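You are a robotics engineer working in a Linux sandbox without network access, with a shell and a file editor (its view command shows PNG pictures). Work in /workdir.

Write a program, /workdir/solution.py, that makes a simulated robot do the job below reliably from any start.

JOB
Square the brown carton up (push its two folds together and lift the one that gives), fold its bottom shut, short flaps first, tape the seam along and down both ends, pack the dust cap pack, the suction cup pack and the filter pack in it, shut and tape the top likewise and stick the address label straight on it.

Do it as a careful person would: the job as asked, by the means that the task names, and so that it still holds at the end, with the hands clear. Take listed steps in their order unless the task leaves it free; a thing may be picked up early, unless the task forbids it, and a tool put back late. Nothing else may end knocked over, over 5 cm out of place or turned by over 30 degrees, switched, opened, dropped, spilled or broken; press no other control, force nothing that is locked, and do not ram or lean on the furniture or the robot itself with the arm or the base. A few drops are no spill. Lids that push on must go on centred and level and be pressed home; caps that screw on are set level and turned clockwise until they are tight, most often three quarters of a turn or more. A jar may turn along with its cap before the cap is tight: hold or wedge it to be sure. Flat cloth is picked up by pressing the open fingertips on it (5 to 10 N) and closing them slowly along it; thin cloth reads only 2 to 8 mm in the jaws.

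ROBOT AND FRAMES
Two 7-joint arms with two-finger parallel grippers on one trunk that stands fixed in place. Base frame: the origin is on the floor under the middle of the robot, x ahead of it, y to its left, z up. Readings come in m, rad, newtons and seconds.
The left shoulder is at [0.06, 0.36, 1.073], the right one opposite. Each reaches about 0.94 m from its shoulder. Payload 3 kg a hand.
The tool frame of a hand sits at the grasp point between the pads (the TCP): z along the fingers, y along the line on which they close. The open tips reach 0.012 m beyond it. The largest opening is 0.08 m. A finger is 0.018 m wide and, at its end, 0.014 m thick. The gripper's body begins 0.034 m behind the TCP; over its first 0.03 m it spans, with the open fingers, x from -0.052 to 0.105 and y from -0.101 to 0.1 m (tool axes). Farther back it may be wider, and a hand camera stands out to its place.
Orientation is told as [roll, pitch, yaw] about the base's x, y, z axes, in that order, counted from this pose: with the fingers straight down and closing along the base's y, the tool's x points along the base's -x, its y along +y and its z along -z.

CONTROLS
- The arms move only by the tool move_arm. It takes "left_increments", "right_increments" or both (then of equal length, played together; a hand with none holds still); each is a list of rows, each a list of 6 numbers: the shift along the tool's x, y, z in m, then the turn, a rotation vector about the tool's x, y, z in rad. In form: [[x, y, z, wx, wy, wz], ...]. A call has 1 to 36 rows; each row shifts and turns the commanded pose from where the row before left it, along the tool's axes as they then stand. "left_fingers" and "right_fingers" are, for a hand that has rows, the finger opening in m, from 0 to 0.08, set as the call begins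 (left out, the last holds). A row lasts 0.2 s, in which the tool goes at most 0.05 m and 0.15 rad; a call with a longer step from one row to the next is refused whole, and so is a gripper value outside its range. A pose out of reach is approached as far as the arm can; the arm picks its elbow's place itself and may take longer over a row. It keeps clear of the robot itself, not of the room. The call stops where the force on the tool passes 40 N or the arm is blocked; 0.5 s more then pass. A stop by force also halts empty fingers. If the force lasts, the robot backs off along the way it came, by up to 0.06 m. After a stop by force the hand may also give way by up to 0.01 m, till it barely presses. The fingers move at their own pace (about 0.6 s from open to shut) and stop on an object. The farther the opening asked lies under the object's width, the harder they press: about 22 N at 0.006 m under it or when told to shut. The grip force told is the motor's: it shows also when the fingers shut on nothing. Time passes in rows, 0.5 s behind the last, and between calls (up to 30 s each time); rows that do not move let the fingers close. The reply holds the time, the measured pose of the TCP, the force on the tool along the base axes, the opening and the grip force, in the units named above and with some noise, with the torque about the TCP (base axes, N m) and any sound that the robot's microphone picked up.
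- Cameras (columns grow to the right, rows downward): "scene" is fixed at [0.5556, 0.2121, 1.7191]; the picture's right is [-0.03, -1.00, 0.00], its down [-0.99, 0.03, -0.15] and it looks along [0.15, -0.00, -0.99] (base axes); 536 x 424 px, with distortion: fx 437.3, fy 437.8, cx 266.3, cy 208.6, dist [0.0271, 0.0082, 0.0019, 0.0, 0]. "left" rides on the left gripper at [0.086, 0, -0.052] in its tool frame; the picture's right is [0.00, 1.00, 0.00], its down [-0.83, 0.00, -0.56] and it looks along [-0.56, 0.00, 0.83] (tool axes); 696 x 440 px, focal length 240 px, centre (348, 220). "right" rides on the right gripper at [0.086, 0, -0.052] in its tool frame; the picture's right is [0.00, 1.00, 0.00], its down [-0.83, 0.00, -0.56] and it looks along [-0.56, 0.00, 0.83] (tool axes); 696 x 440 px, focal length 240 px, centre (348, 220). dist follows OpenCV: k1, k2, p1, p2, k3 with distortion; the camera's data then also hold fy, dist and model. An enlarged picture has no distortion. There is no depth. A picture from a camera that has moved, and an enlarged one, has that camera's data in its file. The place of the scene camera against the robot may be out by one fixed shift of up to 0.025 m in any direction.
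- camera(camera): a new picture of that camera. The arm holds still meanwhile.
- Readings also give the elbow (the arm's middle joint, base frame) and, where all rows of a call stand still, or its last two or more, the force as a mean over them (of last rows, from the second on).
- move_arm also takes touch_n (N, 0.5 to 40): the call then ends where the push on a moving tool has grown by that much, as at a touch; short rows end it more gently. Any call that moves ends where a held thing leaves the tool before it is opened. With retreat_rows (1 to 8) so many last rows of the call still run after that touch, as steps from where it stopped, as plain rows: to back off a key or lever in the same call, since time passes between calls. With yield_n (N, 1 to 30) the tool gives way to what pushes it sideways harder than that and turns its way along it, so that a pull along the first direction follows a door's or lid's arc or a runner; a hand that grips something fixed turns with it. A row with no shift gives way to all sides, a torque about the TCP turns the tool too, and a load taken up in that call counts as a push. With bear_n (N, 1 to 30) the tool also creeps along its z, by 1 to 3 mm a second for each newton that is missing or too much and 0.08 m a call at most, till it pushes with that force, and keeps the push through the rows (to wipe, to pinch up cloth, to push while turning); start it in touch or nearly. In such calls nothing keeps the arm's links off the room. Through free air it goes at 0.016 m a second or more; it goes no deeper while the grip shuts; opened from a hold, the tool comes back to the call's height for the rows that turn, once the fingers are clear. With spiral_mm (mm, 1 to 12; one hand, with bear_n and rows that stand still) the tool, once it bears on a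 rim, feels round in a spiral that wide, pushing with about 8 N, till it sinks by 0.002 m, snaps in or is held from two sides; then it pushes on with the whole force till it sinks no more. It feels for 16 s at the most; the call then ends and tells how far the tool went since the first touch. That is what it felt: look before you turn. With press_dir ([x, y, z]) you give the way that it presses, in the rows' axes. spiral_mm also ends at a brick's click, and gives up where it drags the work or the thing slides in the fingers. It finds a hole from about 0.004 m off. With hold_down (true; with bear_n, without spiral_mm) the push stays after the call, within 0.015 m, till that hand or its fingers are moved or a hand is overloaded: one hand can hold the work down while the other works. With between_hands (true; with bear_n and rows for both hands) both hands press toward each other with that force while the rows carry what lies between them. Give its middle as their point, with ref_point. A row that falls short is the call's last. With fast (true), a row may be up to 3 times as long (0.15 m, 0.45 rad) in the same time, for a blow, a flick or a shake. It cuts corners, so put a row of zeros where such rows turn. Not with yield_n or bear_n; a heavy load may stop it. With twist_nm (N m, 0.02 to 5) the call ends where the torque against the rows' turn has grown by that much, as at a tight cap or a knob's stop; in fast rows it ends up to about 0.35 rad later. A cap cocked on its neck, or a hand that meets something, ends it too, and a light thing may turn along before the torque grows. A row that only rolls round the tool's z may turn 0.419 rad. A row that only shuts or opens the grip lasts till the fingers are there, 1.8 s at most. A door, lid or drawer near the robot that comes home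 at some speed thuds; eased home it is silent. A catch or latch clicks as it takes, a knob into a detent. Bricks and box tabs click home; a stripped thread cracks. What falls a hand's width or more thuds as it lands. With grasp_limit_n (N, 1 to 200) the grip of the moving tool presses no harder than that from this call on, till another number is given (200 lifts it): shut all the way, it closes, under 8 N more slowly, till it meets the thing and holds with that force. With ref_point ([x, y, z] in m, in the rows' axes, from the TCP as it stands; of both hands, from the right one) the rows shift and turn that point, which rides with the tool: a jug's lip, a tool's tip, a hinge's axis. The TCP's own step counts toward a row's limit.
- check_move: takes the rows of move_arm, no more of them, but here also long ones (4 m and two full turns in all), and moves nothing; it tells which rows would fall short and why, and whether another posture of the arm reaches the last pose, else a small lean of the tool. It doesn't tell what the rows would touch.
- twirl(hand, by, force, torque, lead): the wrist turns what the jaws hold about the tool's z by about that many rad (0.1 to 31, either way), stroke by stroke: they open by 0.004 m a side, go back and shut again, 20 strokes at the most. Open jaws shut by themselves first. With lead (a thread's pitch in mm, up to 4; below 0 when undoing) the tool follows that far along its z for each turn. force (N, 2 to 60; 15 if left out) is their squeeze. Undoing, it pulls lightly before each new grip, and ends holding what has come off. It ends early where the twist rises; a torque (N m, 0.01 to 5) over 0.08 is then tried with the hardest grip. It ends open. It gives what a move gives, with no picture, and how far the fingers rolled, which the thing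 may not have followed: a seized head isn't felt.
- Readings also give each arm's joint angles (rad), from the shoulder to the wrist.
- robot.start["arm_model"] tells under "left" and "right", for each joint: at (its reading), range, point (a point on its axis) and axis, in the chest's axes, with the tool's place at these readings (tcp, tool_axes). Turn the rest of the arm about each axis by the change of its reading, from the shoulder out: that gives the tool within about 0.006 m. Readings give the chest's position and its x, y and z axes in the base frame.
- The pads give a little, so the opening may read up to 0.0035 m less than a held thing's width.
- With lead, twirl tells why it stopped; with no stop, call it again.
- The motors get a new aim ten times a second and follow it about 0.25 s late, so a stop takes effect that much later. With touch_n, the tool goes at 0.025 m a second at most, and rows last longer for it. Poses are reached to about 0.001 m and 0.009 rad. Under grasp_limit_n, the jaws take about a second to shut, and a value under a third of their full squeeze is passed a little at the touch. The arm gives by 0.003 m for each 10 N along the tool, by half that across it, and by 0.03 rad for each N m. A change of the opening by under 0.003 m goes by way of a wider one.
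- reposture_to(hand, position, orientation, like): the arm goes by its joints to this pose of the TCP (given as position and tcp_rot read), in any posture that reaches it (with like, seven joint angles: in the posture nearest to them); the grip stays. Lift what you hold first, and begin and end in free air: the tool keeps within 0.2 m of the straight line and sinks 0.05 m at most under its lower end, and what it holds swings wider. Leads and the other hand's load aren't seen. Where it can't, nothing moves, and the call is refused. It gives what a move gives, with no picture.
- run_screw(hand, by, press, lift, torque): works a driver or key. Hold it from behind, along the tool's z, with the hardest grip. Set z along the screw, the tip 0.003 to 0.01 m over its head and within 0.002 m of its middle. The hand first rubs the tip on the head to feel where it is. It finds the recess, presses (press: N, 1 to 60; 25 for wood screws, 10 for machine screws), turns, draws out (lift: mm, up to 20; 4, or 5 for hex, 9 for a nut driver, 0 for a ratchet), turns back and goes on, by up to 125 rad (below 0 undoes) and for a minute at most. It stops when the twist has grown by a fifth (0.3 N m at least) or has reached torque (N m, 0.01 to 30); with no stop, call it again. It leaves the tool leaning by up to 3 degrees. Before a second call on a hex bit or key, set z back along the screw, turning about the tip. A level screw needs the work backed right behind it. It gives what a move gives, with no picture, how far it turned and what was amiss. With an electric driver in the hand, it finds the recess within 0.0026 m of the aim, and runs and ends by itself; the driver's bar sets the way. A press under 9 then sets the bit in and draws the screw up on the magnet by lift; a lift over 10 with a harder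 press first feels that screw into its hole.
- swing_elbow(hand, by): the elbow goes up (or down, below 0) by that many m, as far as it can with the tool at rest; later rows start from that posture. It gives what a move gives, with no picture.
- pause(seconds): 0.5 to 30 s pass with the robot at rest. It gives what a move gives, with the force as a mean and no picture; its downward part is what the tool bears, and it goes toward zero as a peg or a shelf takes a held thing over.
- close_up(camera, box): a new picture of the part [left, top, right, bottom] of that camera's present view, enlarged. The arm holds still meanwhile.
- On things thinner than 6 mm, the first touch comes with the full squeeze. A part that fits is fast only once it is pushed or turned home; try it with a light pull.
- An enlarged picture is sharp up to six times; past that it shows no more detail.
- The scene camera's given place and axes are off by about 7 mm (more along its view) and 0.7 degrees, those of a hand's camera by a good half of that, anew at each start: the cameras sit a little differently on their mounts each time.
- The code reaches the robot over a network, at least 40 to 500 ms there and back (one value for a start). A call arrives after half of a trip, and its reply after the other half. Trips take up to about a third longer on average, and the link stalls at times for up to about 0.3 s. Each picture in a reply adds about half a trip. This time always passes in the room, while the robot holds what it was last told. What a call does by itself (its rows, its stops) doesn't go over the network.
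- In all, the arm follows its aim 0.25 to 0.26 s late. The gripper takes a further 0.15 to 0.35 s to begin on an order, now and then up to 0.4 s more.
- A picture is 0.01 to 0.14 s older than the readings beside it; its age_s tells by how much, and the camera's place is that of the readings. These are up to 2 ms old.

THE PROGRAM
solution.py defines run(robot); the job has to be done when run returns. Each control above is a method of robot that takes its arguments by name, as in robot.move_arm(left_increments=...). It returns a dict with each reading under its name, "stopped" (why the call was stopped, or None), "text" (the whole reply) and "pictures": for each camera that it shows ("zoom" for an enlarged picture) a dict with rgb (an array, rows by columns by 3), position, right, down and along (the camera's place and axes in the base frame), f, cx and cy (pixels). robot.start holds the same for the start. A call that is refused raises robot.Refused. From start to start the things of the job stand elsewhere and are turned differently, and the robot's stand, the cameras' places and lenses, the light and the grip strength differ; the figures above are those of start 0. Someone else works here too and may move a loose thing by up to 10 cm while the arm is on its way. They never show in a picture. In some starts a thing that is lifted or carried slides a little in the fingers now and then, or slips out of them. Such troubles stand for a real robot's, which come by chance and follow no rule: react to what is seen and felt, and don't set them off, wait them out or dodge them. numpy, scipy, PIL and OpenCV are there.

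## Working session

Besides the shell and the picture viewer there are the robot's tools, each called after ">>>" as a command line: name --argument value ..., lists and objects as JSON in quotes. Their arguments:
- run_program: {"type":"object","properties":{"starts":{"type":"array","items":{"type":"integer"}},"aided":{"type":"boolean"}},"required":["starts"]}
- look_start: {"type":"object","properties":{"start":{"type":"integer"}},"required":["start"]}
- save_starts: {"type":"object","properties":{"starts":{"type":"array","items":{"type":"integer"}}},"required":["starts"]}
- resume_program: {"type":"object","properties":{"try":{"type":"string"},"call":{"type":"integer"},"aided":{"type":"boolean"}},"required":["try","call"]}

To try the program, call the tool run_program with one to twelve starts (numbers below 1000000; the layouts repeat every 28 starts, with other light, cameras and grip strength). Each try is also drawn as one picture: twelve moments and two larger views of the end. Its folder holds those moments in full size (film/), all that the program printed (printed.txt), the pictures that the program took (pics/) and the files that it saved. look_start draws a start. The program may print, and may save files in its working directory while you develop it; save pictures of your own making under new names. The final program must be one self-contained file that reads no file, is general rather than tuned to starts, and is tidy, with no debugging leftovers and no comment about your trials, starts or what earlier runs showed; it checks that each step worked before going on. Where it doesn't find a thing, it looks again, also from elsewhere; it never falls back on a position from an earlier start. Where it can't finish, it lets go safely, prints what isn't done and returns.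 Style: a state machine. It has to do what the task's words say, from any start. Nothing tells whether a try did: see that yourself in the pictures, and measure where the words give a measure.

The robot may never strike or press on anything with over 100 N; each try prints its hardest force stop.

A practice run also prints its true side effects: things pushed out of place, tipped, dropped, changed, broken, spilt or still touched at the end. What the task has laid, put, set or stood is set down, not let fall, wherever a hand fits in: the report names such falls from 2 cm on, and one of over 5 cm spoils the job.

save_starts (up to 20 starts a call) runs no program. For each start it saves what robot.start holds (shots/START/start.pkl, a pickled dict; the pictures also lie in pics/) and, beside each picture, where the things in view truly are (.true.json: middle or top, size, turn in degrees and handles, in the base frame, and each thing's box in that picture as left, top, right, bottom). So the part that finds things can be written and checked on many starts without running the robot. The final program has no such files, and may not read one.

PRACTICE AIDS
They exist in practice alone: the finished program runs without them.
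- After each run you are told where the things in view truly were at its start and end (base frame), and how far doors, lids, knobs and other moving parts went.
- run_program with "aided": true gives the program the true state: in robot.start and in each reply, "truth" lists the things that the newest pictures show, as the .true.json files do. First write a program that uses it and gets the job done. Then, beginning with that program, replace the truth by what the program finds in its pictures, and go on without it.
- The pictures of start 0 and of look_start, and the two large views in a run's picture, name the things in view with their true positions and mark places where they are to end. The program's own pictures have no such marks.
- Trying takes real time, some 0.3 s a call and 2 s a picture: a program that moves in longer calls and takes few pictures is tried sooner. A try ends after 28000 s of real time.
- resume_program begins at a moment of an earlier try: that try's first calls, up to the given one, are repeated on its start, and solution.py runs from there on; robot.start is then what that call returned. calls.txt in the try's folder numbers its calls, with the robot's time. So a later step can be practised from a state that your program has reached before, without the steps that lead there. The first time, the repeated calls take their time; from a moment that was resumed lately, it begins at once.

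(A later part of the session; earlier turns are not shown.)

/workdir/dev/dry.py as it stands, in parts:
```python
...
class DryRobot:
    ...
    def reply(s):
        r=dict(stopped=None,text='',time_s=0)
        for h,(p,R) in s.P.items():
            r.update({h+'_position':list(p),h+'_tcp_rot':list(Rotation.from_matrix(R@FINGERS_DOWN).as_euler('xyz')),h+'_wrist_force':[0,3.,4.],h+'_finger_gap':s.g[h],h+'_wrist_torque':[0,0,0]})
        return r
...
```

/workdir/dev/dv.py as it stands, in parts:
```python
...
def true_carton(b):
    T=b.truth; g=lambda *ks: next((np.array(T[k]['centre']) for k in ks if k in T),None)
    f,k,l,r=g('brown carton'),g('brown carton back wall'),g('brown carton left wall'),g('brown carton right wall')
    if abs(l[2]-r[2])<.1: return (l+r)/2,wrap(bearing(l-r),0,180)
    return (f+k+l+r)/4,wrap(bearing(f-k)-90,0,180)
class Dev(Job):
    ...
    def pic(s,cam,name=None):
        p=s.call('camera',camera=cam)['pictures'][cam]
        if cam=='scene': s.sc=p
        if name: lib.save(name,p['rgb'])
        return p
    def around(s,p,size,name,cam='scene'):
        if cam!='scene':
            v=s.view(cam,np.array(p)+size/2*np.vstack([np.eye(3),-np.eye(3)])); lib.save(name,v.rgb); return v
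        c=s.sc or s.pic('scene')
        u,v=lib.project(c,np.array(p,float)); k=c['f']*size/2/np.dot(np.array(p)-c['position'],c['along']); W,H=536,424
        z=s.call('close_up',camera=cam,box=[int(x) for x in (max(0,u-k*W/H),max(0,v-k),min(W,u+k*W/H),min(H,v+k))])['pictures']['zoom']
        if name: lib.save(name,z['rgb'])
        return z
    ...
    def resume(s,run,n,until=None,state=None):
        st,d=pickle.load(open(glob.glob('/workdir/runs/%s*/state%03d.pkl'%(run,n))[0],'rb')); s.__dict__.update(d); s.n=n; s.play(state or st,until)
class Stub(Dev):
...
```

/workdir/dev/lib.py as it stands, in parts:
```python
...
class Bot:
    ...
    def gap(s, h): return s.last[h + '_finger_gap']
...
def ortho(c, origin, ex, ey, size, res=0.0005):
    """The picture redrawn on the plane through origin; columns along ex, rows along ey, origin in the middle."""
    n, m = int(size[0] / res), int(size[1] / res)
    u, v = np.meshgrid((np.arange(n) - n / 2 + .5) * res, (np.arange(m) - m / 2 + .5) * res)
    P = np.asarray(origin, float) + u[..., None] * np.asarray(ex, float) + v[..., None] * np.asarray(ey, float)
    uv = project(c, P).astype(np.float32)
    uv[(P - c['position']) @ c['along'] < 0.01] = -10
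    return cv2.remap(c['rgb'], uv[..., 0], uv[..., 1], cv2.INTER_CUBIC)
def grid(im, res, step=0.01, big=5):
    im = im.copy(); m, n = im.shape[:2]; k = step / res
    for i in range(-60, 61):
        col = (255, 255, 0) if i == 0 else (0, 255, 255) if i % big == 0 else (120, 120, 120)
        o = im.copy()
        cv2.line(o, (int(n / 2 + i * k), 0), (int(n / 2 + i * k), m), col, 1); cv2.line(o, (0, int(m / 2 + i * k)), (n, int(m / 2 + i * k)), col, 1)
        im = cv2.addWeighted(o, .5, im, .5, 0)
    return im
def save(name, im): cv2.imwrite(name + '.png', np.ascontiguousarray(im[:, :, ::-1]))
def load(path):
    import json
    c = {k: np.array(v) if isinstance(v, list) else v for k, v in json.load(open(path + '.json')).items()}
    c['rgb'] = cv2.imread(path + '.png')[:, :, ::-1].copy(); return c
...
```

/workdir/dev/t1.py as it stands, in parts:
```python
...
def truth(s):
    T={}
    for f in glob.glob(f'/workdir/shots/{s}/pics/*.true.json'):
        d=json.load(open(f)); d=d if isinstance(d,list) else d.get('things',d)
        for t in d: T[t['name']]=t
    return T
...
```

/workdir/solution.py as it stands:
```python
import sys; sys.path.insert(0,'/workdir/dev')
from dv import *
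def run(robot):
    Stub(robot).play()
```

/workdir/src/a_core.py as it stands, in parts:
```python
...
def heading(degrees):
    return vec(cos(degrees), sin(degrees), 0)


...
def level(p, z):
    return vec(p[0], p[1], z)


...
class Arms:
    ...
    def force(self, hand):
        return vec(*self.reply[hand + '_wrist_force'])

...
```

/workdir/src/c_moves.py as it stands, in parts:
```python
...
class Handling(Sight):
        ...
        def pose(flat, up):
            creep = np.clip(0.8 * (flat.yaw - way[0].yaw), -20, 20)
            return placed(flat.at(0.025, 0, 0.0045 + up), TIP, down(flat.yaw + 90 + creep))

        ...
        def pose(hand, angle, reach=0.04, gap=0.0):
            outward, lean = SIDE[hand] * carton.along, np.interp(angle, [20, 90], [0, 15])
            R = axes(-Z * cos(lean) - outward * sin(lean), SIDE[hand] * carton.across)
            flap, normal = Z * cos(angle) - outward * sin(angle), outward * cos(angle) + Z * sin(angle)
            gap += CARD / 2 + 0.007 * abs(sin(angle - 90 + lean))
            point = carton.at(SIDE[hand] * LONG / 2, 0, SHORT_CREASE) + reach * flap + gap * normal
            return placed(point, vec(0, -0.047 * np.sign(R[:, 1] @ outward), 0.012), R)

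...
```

View /workdir/runs/075_start0/film.png

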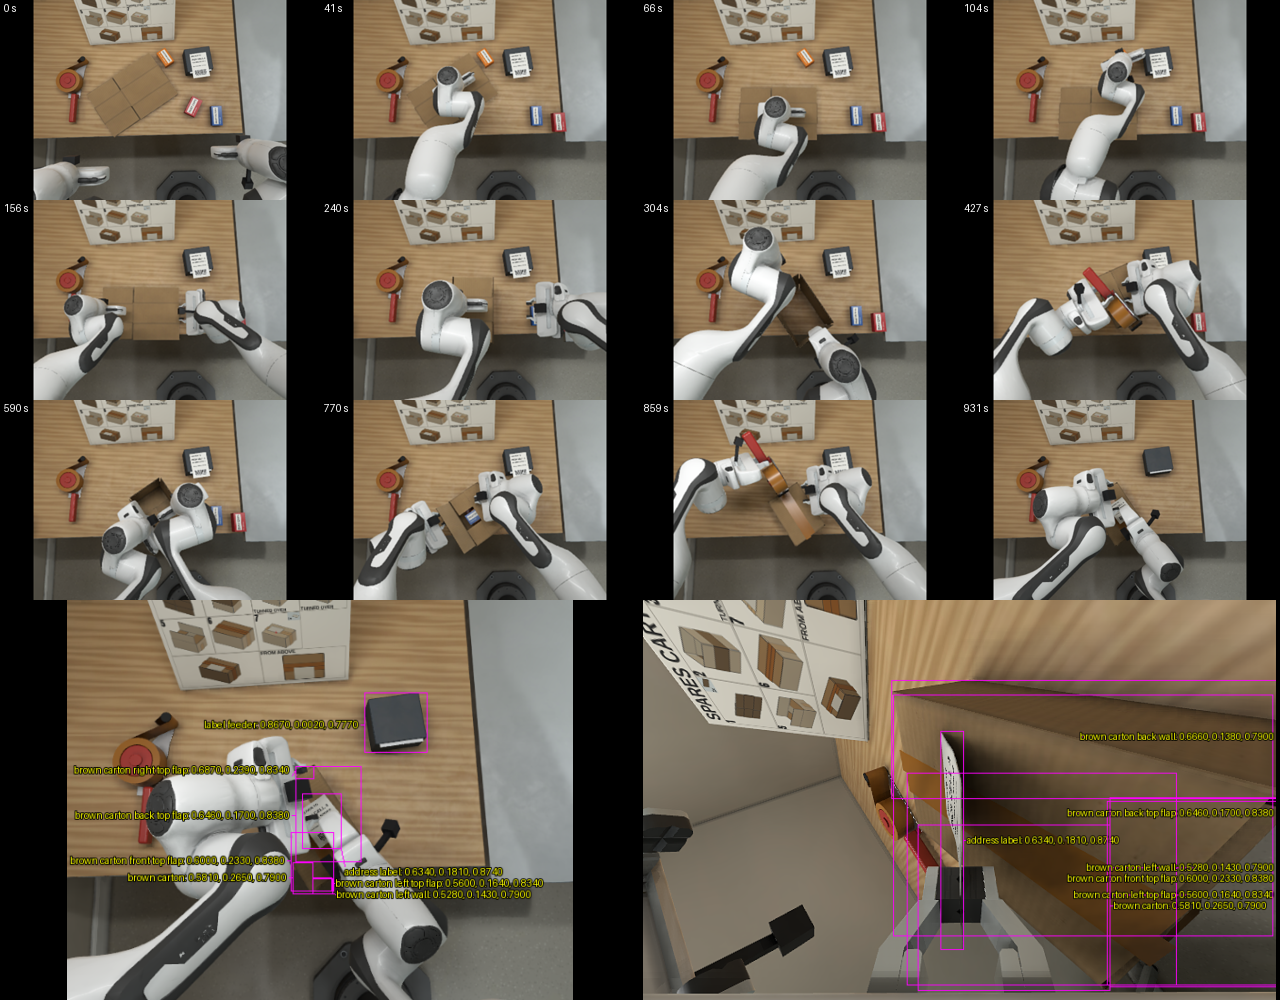

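```bash
cd /workdir; cut -c1-190 runs/066_start10/printed.txt | tail -50; echo; cut -c1-190 runs/051_start10/printed.txt | tail -32; cat dev/tape3.py
```

```text
#4 [-125.   -1.  -51.] -40 [-1.6 -0.2  0.3] 0.35
#5 [-124.   -1.  -50.] -40 [-2.7 -0.   0.4] 0.39
#6 [-124.    1.  -50.] -40 [-3.2 -0.3  0. ] 0.51  rip
#7 [-124.   -1.   -5.] -30 [-3.6  0.5  0.7] 0.49  snap, rip, snap, rip, snap, rip, 
#8 [-117.   -1.    4.] -26 [-1.4  0.   2. ] 0.03  rip
#9 [-109.    1.   10.] -20 [ 0.  -0.1  1.3] -0.05
#10 [-98.  -0.   9.] -15 [0.  1.4 4.6] -0.58
#11 [-83.  -1.   9.] -16 [-0.5  1.   8.1] -0.6  rip
#16 [-33.   1.  10.] 6 [ 0.4 -0.1 11.7] -0.22  rip, rip, rip
#17 [38.  0. 10.] 20 [-0.6 -0.6  8.5] 0.19  rip, rip, rip, rip
#18 [114.   1.   8.] 34 [3.5 0.6 5.5] -0.3  rip, rip, rip
#19 [120.  -1.   2.] 48 [2.3 0.2 3.5] -0.28
#20 [124.   1. -12.] 59 [5.5 0.1 0.9] -0.96  rip
#21 left hand  (row 12: joint 7 at its end (1 is at the shoulder); short by 0.0 m and 0.0 rad)
#21 [122.   0. -23.] 70 [ 7.6 -0.2 -0.3] -1.03  rip
#22 left hand  (row 1: joint 7 at its end (1 is at the shoulder); short by 0.003 m and 0.0 rad)
#22 [120.  -1. -22.] 70 [5.8 0.1 0.8] -0.78
[-0.365, 1.038, 0.276, 1.271, 1.56, 1.192, 2.047]
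#23 [119.  -0. -47.] 56 [ 1.2 -0.1 -0. ] -0.55
   #25 heard: snap
#34 end F [-0.5  0.5 -0.9] [-0.  -0.4 -0.5] btf=90.2 ftf=90.2 ltf=89.9 lw=90.1 rtf=89.9 [0.62  0.174 0.79 ] 33.9
[1.059, 1.154, -0.731, 1.522, -0.148, -0.108, -0.553]
calls 41

#2 at [125.   1. -66.] lean 54 [ 5.5 -0.1  0. ] -0.86 [-1.9  0.  12.9] [90.3, 90.3] [0. 0.] 0.0
#4 lean [125.  -1. -64.] lean 51 [ 2.4 -0.  -0. ] -0.63 [-1.5 -1.  13. ] [90.3, 90.3] [-1. -1.] 0.0
#6 lean [125.   0. -66.] lean 46 [1.6 0.1 0.2] -0.64 [-2.4 -0.6 13.2] [90.3, 90.2] [-1. -1.] 0.0
#8 lean [125.   0. -66.] lean 42 [1.5 0.1 0. ] -0.58 [-1.   0.2 12.5] [90.3, 90.2] [-1. -1.] 0.0
   #9 heard: snap
#10 lean [129.   0. -66.] lean 38 [ 3.2 -0.1  1.4] -0.42 [-1.5 -1.  15.9] [90.3, 90.2] [-1. -1.] 0.0
#12 away [156.  -0. -66.] lean 38 [ 0.2 -0.5  1. ] -0.22 [-1.  -0.3 12.6] [90.3, 90.2] [-1. -1.] 0.0
#14 up [158.  -1.  55.] lean 38 [0.4 0.2 0.1] -0.26 [-1.6 -1.4 13.2] [90.3, 90.2] [-1. -1.] 0.0
#18 free [ 97. 247.  78.] lean 0 [-0.5 -0.   0.6] -0.08 [ 1.2  0.2 -0.5] [90.3, 90.2] [-1. -1.] 0.0
#20 right hand (row 3: the arm is stretched; short by 0.007 m and 0.087 rad)
TROUBLE a pose was out of reach ['right hand out of reach, approached as far as the arm can: row 3 (row 3: the arm is stretched; short by 0.007 m and 0.087 rad)']
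#20 at L[0.5478 0.4085 1.1706] F[ 0.4 -1.5 -4.3] T[0.05, -0.03, -0.01] g0.0218 R[0.7426 0.1047 1.054 ] F[0.8 0.5 0.8] T[-0.02, 0.0, 0.0] g0.05
#20  bbf=90.3 btf=1.1 fbf=90.2 lbf=90.0 lw=90.3 rbf=90.0 rtf=0.9 b[0.587, 0.23, 0.864] b[0.671, 0.102, 0.864] l[0.723, 0.227, 0.864] r[0.535, 0.105, 0.864] -147.0 90
calls 21
import sys; sys.path.insert(0,'/workdir/dev')
from dv import *
@dev
def run(b):
    b.pic('scene'); C=true_carton(b); top=0.9145; a=C.across; print(C.middle,C.yaw)
    way=1; n=way*C.along; RO=ROLLER
    def G(s,z,lean,side=0):
        return placed(level(C.middle+s*n+side*a,top+z),RO,rot(a,way*lean)@axes(-a,Z))
    F0=b.force('left')
    def rep(s):
        r=b.point('left',RO)-level(C.middle,top); F=b.force('left')-F0; Fr=b.force('right'); snd=[l[:100] for l in b.reply['text'].split('\n') if 'hear' in l]
        b.pic('scene'); T=b.truth; c=true_carton(b).middle-C.middle
        print('#%d'%b.n,s,vec(r@n,r@a,r[2]),vec(F@n,F@a,F[2]).round(1),round(np.dot(b.reply['left_wrist_torque'],a),2),vec(Fr@n,Fr@a,Fr[2]).round(1),[T['brown carton %s flap'%k]['now'] for k in ('back bottom','front bottom')],vec(c@n,c@a),*snd)
    J=lambda: print(b.reply['left_joint angles'],b.reply['left_elbow'])
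    J(); b.go('left',G(0.0,0.05,-10,0.16),turn=0.1); J(); b.call('swing_elbow',hand='left',by=0.3); J()
    b.go('left',G(-0.15,0.04,-15,0.0),turn=0.1); J()
    b.go('left',G(-0.15,-0.05,-15),turn=0.1); print(b.reply['left_joint angles'])
    b.go('left',G(-0.134,-0.05,-15),hold=8); F0=b.force('left'); rep('near')
    b.go('left',G(-0.124,-0.05,-15),step=0.002)
    b.shift('left',0*n,hold=8,bear_n=4,press=n); rep('press')
    b.shift('left',0.048*Z,step=0.003,bear_n=4,press=n); rep('up')
    s0=(b.point('left',RO)-C.middle)@n
    b.go('left',*[G(-0.114-(-0.114-s0)*cos(t),0.011*sin(t),-15+t/6) for t in sweep(0,90,15)],G(-0.105,0.011,0),step=0.003); rep('edge')
    b.shift('left',0.025*n,step=0.003,hold=3,bear_n=6,press=-Z); rep('on top')
    b.around(C.middle-0.08*n+0.05*Z,0.3,'a1')
    b.shift('right',0.006*Z,step=0.002); b.shift('right',-0.068*a,step=0.01); b.shift('right',-0.004*Z,hold=8,bear_n=12,press=-Z,hold_down=True); rep('aside')
    for i in range(3):
        b.shift('left',0.061*n,step=0.005,bear_n=6,press=-Z); rep('top')
    b.around(C.at(0,0,0.05),0.35,'a2'); b.pic('right','a3'); print(b.reply['left_joint angles'],b.reply['right_joint angles'])
```

```bash
cd /workdir; ls runs/075_start0/pics | head -100 | tr '\n' ' '; sed -n 160,195p runs/075_start0/calls.txt | cut -c1-200; sed -n 120,177p dev/lib.py; cat dev/mont.py
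```

```text
000_left.json 000_left.png 000_right.json 000_right.png 000_scene.json 000_scene.png 002_left.json 002_left.png 003_zoom.json 003_zoom.png 004_right.json 004_right.png 005_zoom.json 005_zoom.png 009_zoom.json 009_zoom.png 024_zoom.json 024_zoom.png 033_zoom.json 033_zoom.png 037_zoom.json 037_zoom.png 046_zoom.json 046_zoom.png 050_zoom.json 050_zoom.png 061_zoom.json 061_zoom.png 065_zoom.json 065_zoom.png 075_zoom.json 075_zoom.png 089_zoom.json 089_zoom.png 134_zoom.json 134_zoom.png 135_zoom.json 135_zoom.png 148_zoom.json 148_zoom.png 149_zoom.json 149_zoom.png 161_zoom.json 161_zoom.png 162_zoom.json 162_zoom.png 190_zoom.json 190_zoom.png 192_left.json 192_left.png 196_left.json 196_left.png 201_left.json 201_left.png 233_left.json 233_left.png 240_zoom.json 240_zoom.png 241_zoom.json 241_zoom.png 253_zoom.json 253_zoom.png 254_zoom.json 254_zoom.png 264_zoom.json 264_zoom.png 265_zoom.json 265_zoom.png 277_zoom.json 277_zoom.png 278_zoom.json 278_zoom.png 289_zoom.json 289_zoom.png 290_zoom.json 290_zoom.png 301_zoom.json 301_zoom.png 302_zoom.json 302_zoom.png 305_zoom.json 305_zoom.png 312_left.json 312_left.png 320_left.json 320_left.png 324_zoom.json 324_zoom.png 330_left.json 330_left.png 338_left.json 338_left.png 341_zoom.json 341_zoom.png 348_left.json 348_left.png 356_left.json 356_left.png 358_zoom.json 358_zoom.png 160 376.2 s move_arm
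161 376.3 s camera
162 378.1 s move_arm
163 379.8 s move_arm
164 386.9 s move_arm
165 387.0 s camera
166 390.0 s move_arm
167 391.8 s move_arm
168 395.4 s move_arm
169 398.6 s move_arm
170 400.0 s move_arm
171 401.6 s move_arm
172 403.3 s move_arm
173 405.6 s move_arm
174 407.2 s move_arm
175 408.6 s move_arm
176 410.4 s move_arm
177 412.8 s move_arm
178 419.4 s move_arm
179 427.3 s move_arm
180 434.9 s move_arm
181 437.3 s move_arm
182 439.3 s move_arm
183 441.2 s move_arm
184 443.2 s move_arm
185 446.2 s move_arm
186 448.4 s move_arm
187 450.6 s move_arm
188 452.8 s move_arm
189 454.4 s move_arm
190 459.2 s move_arm
191 460.6 s move_arm
192 462.0 s move_arm
193 469.8 s move_arm
194 469.8 s camera
195 471.9 s move_arm
        c = s.r.start['pictures'].get('scene') if cam == 'scene' else None
        if c is None: c = s.scene if cam == 'scene' else s.handcam(cam)
        u, v = project(c, np.array(p, float)); k = c['f'] * size / 2 / np.dot(np.array(p) - c['position'], c['along'])
        W, H = (536, 424) if cam == 'scene' else (696, 440)
        return s.zoom(cam, [max(0, u - k * W / H), max(0, v - k), min(W, u + k * W / H), min(H, v + k)], name)
    def handcam(s, h):
        p, R = s.pose(h)
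        return dict(position=p + R @ A(.086, 0, -.052), right=R @ Y, down=R @ A(-.827, 0, -.5625), along=R @ A(-.5625, 0, .827), f=240., cx=348., cy=220.)
    def parts(s, key='carton'):
        o = []
        for n, t in s.truth.items():
            if key in n:
                o.append(n.replace('brown carton', '').strip() + ':' + (str(t['now']) if 'now' in t else f"{t.get('centre', t.get('top'))} yaw {t.get('yaw')} tilt {t.get('tilt')}"))
        print('   TRUTH', '; '.join(sorted(o)))

def project(c, P):
    d = np.asarray(P, float) - c['position']
    z = d @ c['along']; x = d @ c['right'] / z; y = d @ c['down'] / z
    if 'dist' in c:
        k1, k2, p1, p2, k3 = c['dist']; r2 = x * x + y * y; g = 1 + r2 * (k1 + r2 * (k2 + r2 * k3))
        x, y = x * g + 2 * p1 * x * y + p2 * (r2 + 2 * x * x), y * g + p1 * (r2 + 2 * y * y) + 2 * p2 * x * y
    return np.stack([c['f'] * x + c['cx'], c.get('fy', c['f']) * y + c['cy']], -1)
def look_pose(target, dist, direction, up):
    """TCP pose whose hand camera looks along direction at target; the picture's down is -up."""
    a = unit(direction); d = unit(-np.asarray(up, float) + a * np.dot(up, a)); r = np.cross(d, a)
    C = np.column_stack([r, d, a]); T = np.column_stack([Y, unit([-.827, 0, -.5625]), unit([-.5625, 0, .827])])
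    R = C @ T.T
    return np.asarray(target, float) - a * dist - R @ A(.086, 0, -.052), R

def ortho(c, origin, ex, ey, size, res=0.0005):
    """The picture redrawn on the plane through origin; columns along ex, rows along ey, origin in the middle."""
    n, m = int(size[0] / res), int(size[1] / res)
    u, v = np.meshgrid((np.arange(n) - n / 2 + .5) * res, (np.arange(m) - m / 2 + .5) * res)
    P = np.asarray(origin, float) + u[..., None] * np.asarray(ex, float) + v[..., None] * np.asarray(ey, float)
    uv = project(c, P).astype(np.float32)
    uv[(P - c['position']) @ c['along'] < 0.01] = -10
    return cv2.remap(c['rgb'], uv[..., 0], uv[..., 1], cv2.INTER_CUBIC)
def grid(im, res, step=0.01, big=5):
    im = im.copy(); m, n = im.shape[:2]; k = step / res
    for i in range(-60, 61):
        col = (255, 255, 0) if i == 0 else (0, 255, 255) if i % big == 0 else (120, 120, 120)
        o = im.copy()
        cv2.line(o, (int(n / 2 + i * k), 0), (int(n / 2 + i * k), m), col, 1); cv2.line(o, (0, int(m / 2 + i * k)), (n, int(m / 2 + i * k)), col, 1)
        im = cv2.addWeighted(o, .5, im, .5, 0)
    return im
def save(name, im): cv2.imwrite(name + '.png', np.ascontiguousarray(im[:, :, ::-1]))
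def load(path):
    import json
    c = {k: np.array(v) if isinstance(v, list) else v for k, v in json.load(open(path + '.json')).items()}
    c['rgb'] = cv2.imread(path + '.png')[:, :, ::-1].copy(); return c
def wrap(a, mid=0, period=360): return (a - mid + period / 2) % period - period / 2 + mid
def movepack(b, name, to, yaw=0):
    t = b.truth[name]; c = np.array(t['centre']); y = wrap(t['yaw'], 45, 180); z = 0.74 + t['size'][2] - 0.016
    b.go(right=[([c[0], c[1], 0.86], down(y)), ([c[0], c[1], z], None)], rf=0.08)
    b.grip('right', 0.0)
    b.go(right=[([c[0], c[1], 0.86], None), ([to[0], to[1], 0.86], down(yaw)), ([to[0], to[1], z + 0.001], None)])
    b.grip('right', 0.08, 3); b.by('right', [0, 0, 0.1])
def ang(b): return ' '.join('%s=%s' % (''.join(w[0] for w in n.split()[2:]), t['now']) for n, t in sorted(b.truth.items()) if 'now' in t and ('flap' in n or 'left' in n))
import sys, glob, cv2, numpy as np, os
# usage: mont.py cols width files...
cols, w = int(sys.argv[1]), int(sys.argv[2])
fs = sys.argv[3:]
ims = []
for f in fs:
    im = cv2.imread(f); im = cv2.resize(im, (w, int(im.shape[0] * w / im.shape[1])), interpolation=cv2.INTER_AREA if w < im.shape[1] else cv2.INTER_CUBIC)
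    cv2.putText(im, os.path.basename(f)[:-4], (4, 16), 0, 0.55, (0, 255, 255), 2); ims.append(im)
rows = []
for i in range(0, len(ims), cols):
    r = ims[i:i + cols]; h = max(x.shape[0] for x in r)
    r = [np.pad(x, ((0, h - x.shape[0]), (0, 0), (0, 0))) for x in r] + [np.zeros((h, w, 3), np.uint8)] * (cols - len(r))
    rows.append(np.hstack(r))
cv2.imwrite('/workdir/view/a.png', np.vstack(rows))
```

```bash
cd /workdir; cut -c1-200 runs/049_start10/printed.txt | tail -40; cat runs/049_start10/solution.py | head -60; python3 dev/mont.py 3 640 runs/075_start0/pics/{190_zoom,201_left,233_left,240_zoom,241_zoom,253_zoom}.png
```

```text
   #3 heard: rip
#4 press [-124.   -2.  -52.] lean -14 [-3.7 -0.   0.5] 0.68 [-0.7 -1.4 12.5] [90.3, 90.3] [0. 0.] 0.0
   #5 heard: rip, rip
#6 up [-117.   -1.   -4.] lean -15 [-0.   0.1  0.5] -0.0 [ 0.3 -1.4 12.6] [90.3, 90.3] [0. 0.] -0.2
#8 edge [-106.    0.    9.] lean -15 [-0.3  0.1  0.1] -0.01 [ 0.4 -1.  11.9] [90.3, 90.3] [0. 0.] -0.2
   #9 heard: rip
#10 on top [-90.  -1.   2.] lean -16 [-0.8  0.1  9. ] -0.58 [-0.5 -0.9 13.9] [90.3, 90.3] [0. 0.] -0.2
#13 lifted [-90.  -1.   2.] lean -16 [-0.3 -1.4  9.8] -0.73 [0.4 0.  0.6] [90.3, 90.3] [ 0. -0.] -0.1
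#17 aside [-90.  -2.   2.] lean -16 [-0.  -1.   8.8] -0.75 [ 1.1  1.5 13.2] [90.3, 90.3] [ 0. -1.] -0.4
   #18 heard: rip, rip, rip
#19 top [-34.   1.   2.] lean 6 [-0.9 -0.3 11.7] 0.01 [-0.6 -1.1 13.7] [90.3, 90.3] [ 0. -1.] 0.0
   #20 heard: rip, snap
#24 left hand  (row 24: joint 5, 7 at its end (1 is at the shoulder); short by 0.0 m and 0.017 rad)
#25 left hand  (row 1: joint 5, 7 at its end (1 is at the shoulder); short by 0.001 m and 0.035 rad)
#26 top [-58.   3.  35.] lean 80 [-0.2 -0.3  0.1] -0.24 [ 0.  -0.1 14.8] [90.3, 90.1] [ 1. -2.] -0.9
#27 left hand  (row 1: joint 5, 7 at its end (1 is at the shoulder); short by 0.004 m and 0.017 rad)
#28 top [-58.   2.  36.] lean 80 [ 0.5 -0.9 -0.2] -0.24 [ 0.  -0.7 14.7] [90.3, 90.1] [ 1. -2.] -0.9
[1.15, 1.278, -1.388, 2.135, 2.857, 1.901, -3.648] [0.124, 1.021, 0.654, 1.23, 0.339, 0.754, -1.489]
calls 29
import sys; sys.path.insert(0,'/workdir/dev')
from tp import *
@dev
def run(b):
    C,a,n,G,rep=setup(b); RO=ROLLER
    b.go('left',G(-0.124,-0.05,-15),step=0.002)
    b.shift('left',0*n,hold=12,bear_n=5.5,press=n); rep('press')
    b.shift('left',0.046*Z,step=0.003,bear_n=5.5,press=n); rep('up')
    s0=(b.point('left',RO)-C.middle)@n
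    b.go('left',*[G(-0.112-(-0.112-s0)*cos(t),-0.002+0.012*sin(t),-15) for t in sweep(0,90,15)],G(-0.105,0.010,-15),step=0.003); rep('edge')
    b.shift('left',0.012*n,step=0.003,hold=6,bear_n=9,press=-Z,hold_down=True); rep('on top')
    b.around(C.middle-0.08*n+0.05*Z,0.3,'a1')
    b.shift('right',0.025*Z,step=0.005); rep('lifted'); b.shift('right',-0.065*a,step=0.02); b.shift('right',-0.021*Z,step=0.004); b.shift('right',0*Z,hold=8,bear_n=14,press=-Z,hold_down=True); rep('aside')
    z=(b.point('left',RO))[2]-0.9145
    b.go('left',G(-0.03,z,5),step=0.005,turn=0.03,bear_n=7,press=-Z); rep('top')
    b.go('left',G(0.04,z,25),step=0.005,turn=0.03,bear_n=7,press=-Z); rep('top')
    b.go('left',G(0.108,z,45),step=0.005,turn=0.03,bear_n=7,press=-Z); rep('top')
    b.around(C.at(0,0,0.05),0.35,'a2'); print(b.reply['left_joint angles'],b.reply['right_joint angles'])
```

View /workdir/view/a.png

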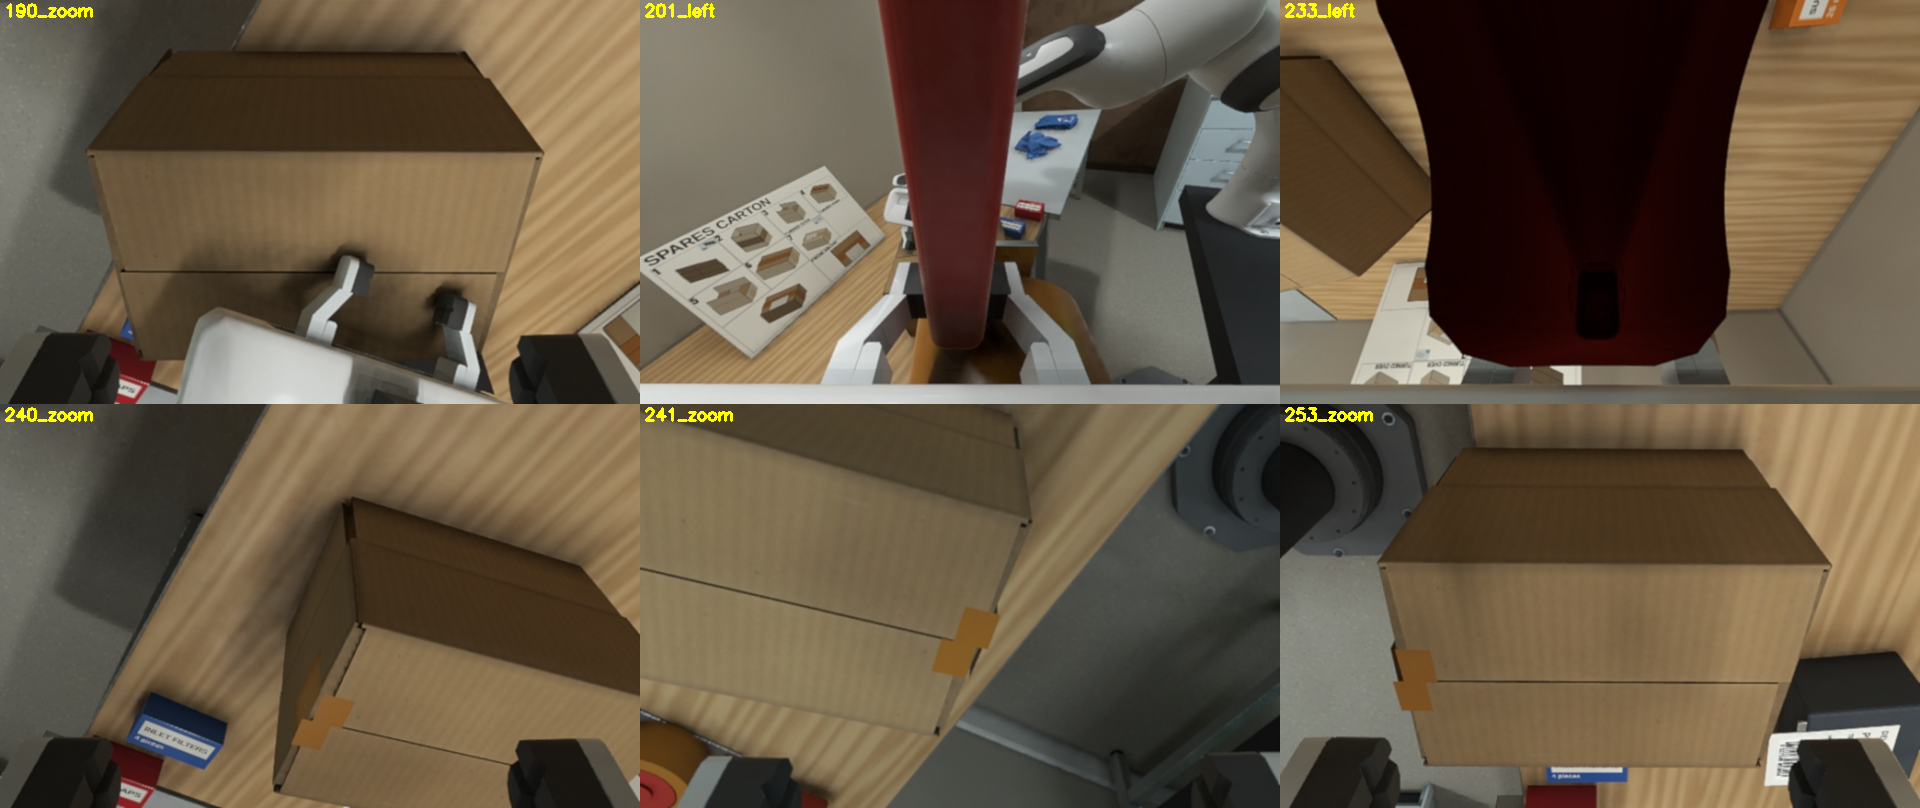

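```bash
cd /workdir; cat > solution.py <<'E'
import sys; sys.path.insert(0,'/workdir/dev')
from dv import *
class T(Stub):
    loud=True
    def trace(s,C,RO):
        Stub.trace(s,C,RO); rep=s.reply
        s.pic('scene'); g=s.truth['red tape gun']; p,R=s.pose('left'); c=R.T@(g['centre']-p); h=R.T@(g['handles'][0]-p)
        m,y=true_carton(s); Fr=s.force('right'); l,r=s.truth['brown carton left wall']['centre'],s.truth['brown carton right wall']['centre']
        print('      gun',(1000*c).round(0),(1000*h).round(0),g['tilt'],'gap',s.gap('left'),s.reply['left_grip_force'],'C',((m-C.middle)@C.axes*1000).round(0),round(y),round(1000*(l[2]-r[2])),'Fr',(Fr@C.axes).round(1))
        if s.k2<7: s.around(C.at(-0.1,0,0.05),0.25,'t%d'%s.k2)
        s.k2+=1
    k2=0
def run(robot): T(robot).resume('075',153,until='turn_on_end')
E
```

```text
(no output)
```

>>> resume_program --try "075_start0" --call 153 --aided true

```text
start 0: the program ran to its end; ended at 390 s after 14 calls; force stops 3, the hardest at 56 N; side effects: tape gun is still touched; picture: runs/076_start0/film.png
truly, at the start (base frame, m): brown carton middle [0.686, 0.379, 0.742], turned -57.0 degrees; dust cap pack middle [0.656, 0.03, 0.76], turned -29.0 degrees; brown carton inside top [0.65, 0.356, 0.818], turned -57.0 degrees; suction cup pack middle [0.898, 0.153, 0.758], turned -148.0 degrees; filter pack middle [0.612, -0.077, 0.756], turned 0.0 degrees; address label middle [0.841, -0.001, 0.815], turned -83.0 degrees; brown carton left bottom flap middle [0.598, 0.364, 0.748], turned to 0.0 degrees (shut 90.0, open 0.0); brown carton front bottom flap middle [0.613, 0.332, 0.742], turned to 0.0 degrees (shut 90.0, open 0.0); brown carton left wall middle [0.667, 0.409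, 0.748], turned to 2.0 degrees (shut 90.0, open 0.0); brown carton right bottom flap middle [0.718, 0.179, 0.744], turned to -0.0 degrees (shut 90.0, open 0.0); brown carton back bottom flap middle [0.695, 0.206, 0.751], turned to 0.0 degrees (shut 90.0, open 0.0); brown carton left top flap middle [0.736, 0.454, 0.748], turned to 0.0 degrees (shut 90.0, open 0.0)
truly, at the end (base frame, m): brown carton middle [0.678, 0.263, 0.742], turned -105.0 degrees; dust cap pack middle [0.58, -0.176, 0.76], turned 0.0 degrees; brown carton inside top [0.638, 0.274, 0.819], turned -105.0 degrees; suction cup pack middle [0.833, 0.164, 0.758], turned -146.0 degrees; filter pack middle [0.612, -0.077, 0.756], turned 0.0 degrees; address label middle [0.841, -0.001, 0.815], turned -83.0 degrees; red tape gun middle [0.443, 0.074, 1.078], turned 19.0 degrees; brown carton left wall middle [0.689, 0.303, 0.773], turned to 21.7 degrees (shut 90.0, open 0.0); brown carton left bottom flap middle [0.609, 0.323, 0.772], turned to 1.3 degrees (shut 90.0, open 0.0); brown carton front bottom flap middle [0.595, 0.285, 0.742], turned to -0.0 degrees (shut 90.0, open 0.0); brown carton back wall middle [0.643, 0.128, 0.801], turned to 158.3 degrees (shut 90.0, open 0.0); brown carton left top flap middle [0.768, 0.282, 0.773], turned to 0.1 degrees (shut 90.0, open 0.0); brown carton back bottom flap middle [0.56, 0.15, 0.801], turned to 0.0 degrees (shut 90.0, open 0.0); brown carton front top flap middle [0.762, 0.241, 0.742], turned to 0.1 degrees (shut 90.0, open 0.0); brown carton back top flap middle [0.727, 0.107, 0.8], turned to 1.0 degrees (shut 90.0, open 0.0); brown carton right bottom flap middle [0.553, 0.109, 0.77], turned to 0.1 degrees (shut 90.0, open 0.0)
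truly, parts that move: brown carton left bottom flap turns from 90 (shut) to 0 (open) degrees: 0 at the start, 0 to 1.3 on the way, 1.3 at the end; brown carton front bottom flap turns from 90 (shut) to 0 (open) degrees: 0 at the start, 0 to 0.1 on the way, -0 at the end; brown carton left wall turns from 90 (shut) to 0 (open) degrees: 2 at the start, 2 to 87.3 on the way, 21.7 at the end; brown carton right bottom flap turns from 90 (shut) to 0 (open) degrees: -0 at the start, -0 to 0.1 on the way, 0.1 at the end; brown carton back bottom flap turns from 90 (shut) to 0 (open) degrees: 0 at the start, 0 to 0 on the way, 0 at the end; brown carton left top flap turns from 90 (shut) to 0 (open) degrees: 0 at the start, 0 to 0.1 on the way, 0.1 at the end; brown carton front top flap turns from 90 (shut) to 0 (open) degrees: 0 at the start, 0 to 0.1 on the way, 0.1 at the end; brown carton back wall turns from 90 (shut) to 0 (open) degrees: 178 at the start, 92.7 to 178 on the way, 158.3 at the end
== #153 tape_bottom t=363 real=0
carton [0.607 0.218 0.819] 46.2 off [-18.5  27.5 -45. ] lw=22
#164 left hand  (row 31: joint 4 at its end (1 is at the shoulder); short by 0.005 m and 0.017 rad)
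hold [-0.034  0.017  0.006] [ 0.059 -0.    -0.009] 93 0.0223
#166 left hand  (row 10: the arm would meet the other arm; short by 0.016 m and 0.0 rad)
TROUBLE a pose was out of reach ['left hand out of reach, approached as far as the arm can: row 10 (row 10: the arm would meet the other arm; short by 0.016 m and 0.0 rad)']
#166 at L[0.447 0.083 1.116] F[ 0.9 25.7 -1. ] T[-0.07, 0.0, -0.26] g0.0223 R[0.651 0.272 0.91 ] F[-0.1  0.7 -0.1] T[-0.01, 0.01, 0.03] g0.0498
lw=22
calls 167 real 47
```

```bash
cd /workdir; for d in runs/065_*; do echo $d $(stat -c %y $d/solution.py | cut -c12-19) $(ls -t --full-time $d/*.pkl $d/*.png $d/pics/*.png 2>/dev/null | awk '{print substr($7,1,8)}' | sed -n '1p;$p') $(stat -c %y $d/printed.txt | cut -c12-19); done; ls runs | cut -c1-3 | uniq -c | sort -rn | head -5; python3 dev/mont.py 2 800 runs/075_start0/film/07_427s.png runs/075_start0/film/10_859s.png
```

```text
runs/065_start0 00:01:15 00:00:00 00:00:00 00:02:08
runs/065_start1 00:01:14 00:00:00 00:00:00 00:02:08
runs/065_start3 00:01:30 00:00:00 00:00:00 00:02:28
runs/065_start5 00:01:15 00:00:00 00:00:00 00:02:13
runs/065_start6 00:01:29 00:00:00 00:00:00 00:02:23
runs/065_start7 00:01:16 00:00:00 00:00:00 00:02:13
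      6 065
      1 076
      1 075
      1 074
      1 073
```

View /workdir/view/a.png

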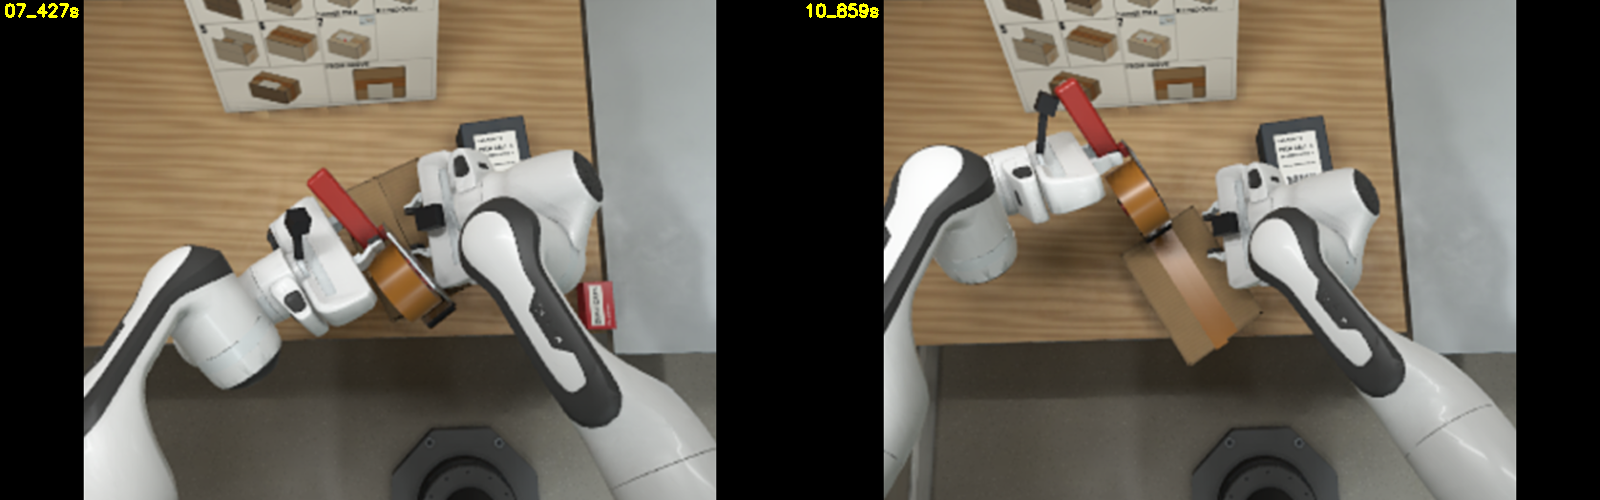

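```bash
cd /workdir; cat > /tmp/g.py <<'E'
import sys; sys.path.insert(0,'/workdir/dev')
from dv import *
d=pickle.load(open('/workdir/runs/075_start0/d157_gun.pkl','rb')); v=d['views']['left']; g=d['truth']['red tape gun']; print(g)
c=dict(rgb=v['rgb'],position=v['position'],right=v['axes'][:,0],down=v['axes'][:,1],along=v['axes'][:,2],f=v['focal'],cx=v['centre'][0],cy=v['centre'][1])
e=heading(g['yaw'])
im=lib.ortho(c,level(g['centre'],0.775),e,np.cross(e,Z),(0.4,0.22),0.0004); lib.save('/workdir/view/g1',lib.grid(im,0.0004)); lib.save('/workdir/view/g2',v['rgb'])
E
python3 /tmp/g.py; ls runs/065_start0/pics; python3 dev/mont.py 2 900 view/g1.png view/g2.png $(ls runs/065_start0/pics/*zoom.png | head -2)
```

```text
{'name': 'red tape gun', 'centre': [0.753, 0.599, 0.769], 'size': [0.307, 0.125, 0.058], 'yaw': -3.0, 'tilt': 0, 'foot_top_z': [0.74, 0.798], 'handles': [[0.659, 0.586, 0.769]]}
000_left.json
000_left.png
000_right.json
000_right.png
000_scene.json
000_scene.png
002_left.json
002_left.png
004_left.json
004_left.png
008_left.json
008_left.png
010_left.json
010_left.png
013_left.json
013_left.png
016_left.json
016_left.png
019_left.json
019_left.pngls: cannot access 'runs/065_start0/pics/*zoom.png': No such file or directory
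```

View /workdir/view/a.png

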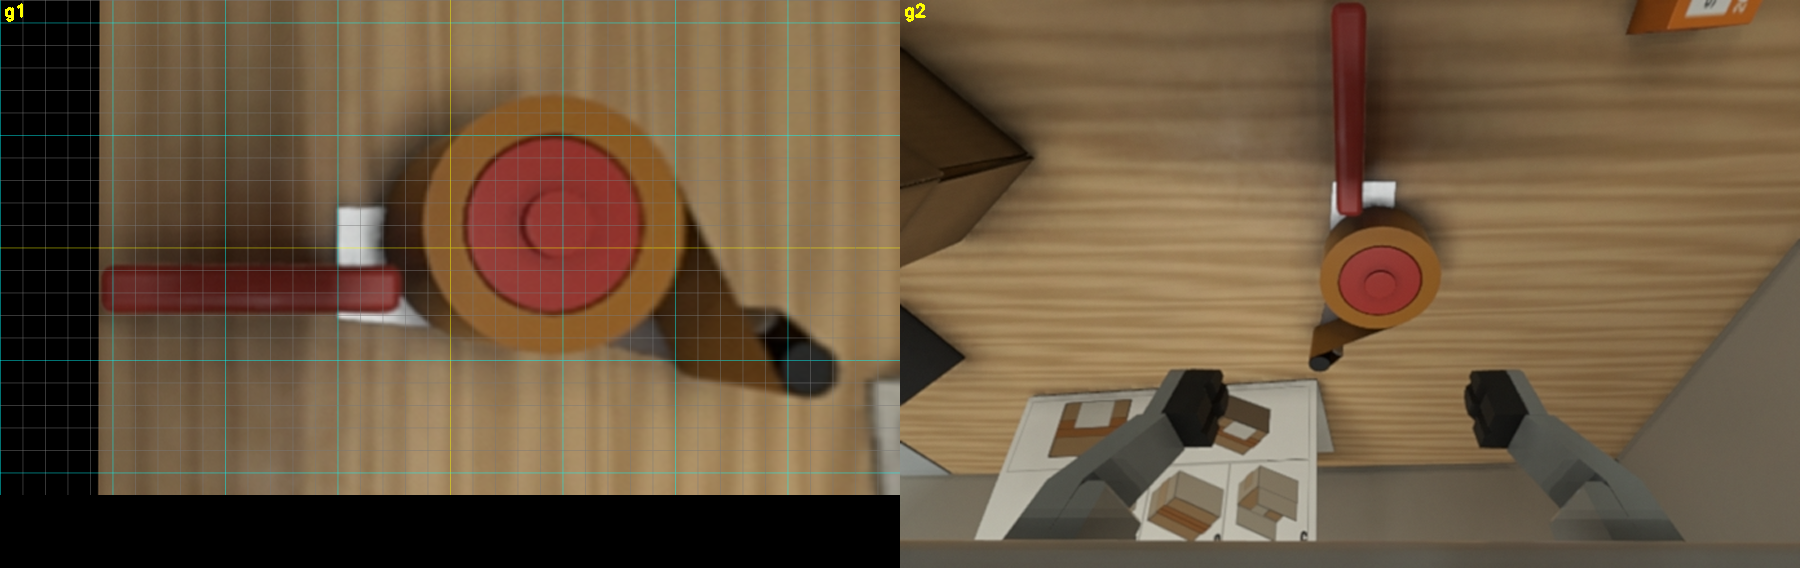

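```bash
cd /workdir; ls runs/066_start10/*.png runs/051_start10/*.png runs/049_start10/*.png; grep -h -i "grip\|force" runs/065_*/printed.txt | cut -c1-160 | head; ls runs/075_start0/pics | grep png | tail -12; python3 dev/mont.py 3 640 $(ls runs/066_start10/*.png | grep -v film | head -4) $(ls runs/075_start0/pics/*zoom.png | tail -3 | head -2)
```

```text
runs/049_start10/a1.png
runs/049_start10/a2.png
runs/049_start10/film.png
runs/051_start10/a1.png
runs/051_start10/film.png
runs/051_start10/zz.png
runs/066_start10/a1.png
runs/066_start10/a2.png
runs/066_start10/a3.png
runs/066_start10/a4.png
runs/066_start10/a5.png
runs/066_start10/film.png
359_zoom.png
386_zoom.png
388_left.png
392_left.png
397_left.png
424_left.png
430_zoom.png
431_zoom.png
435_zoom.png
442_left.png
443_right.png
446_scene.png
```

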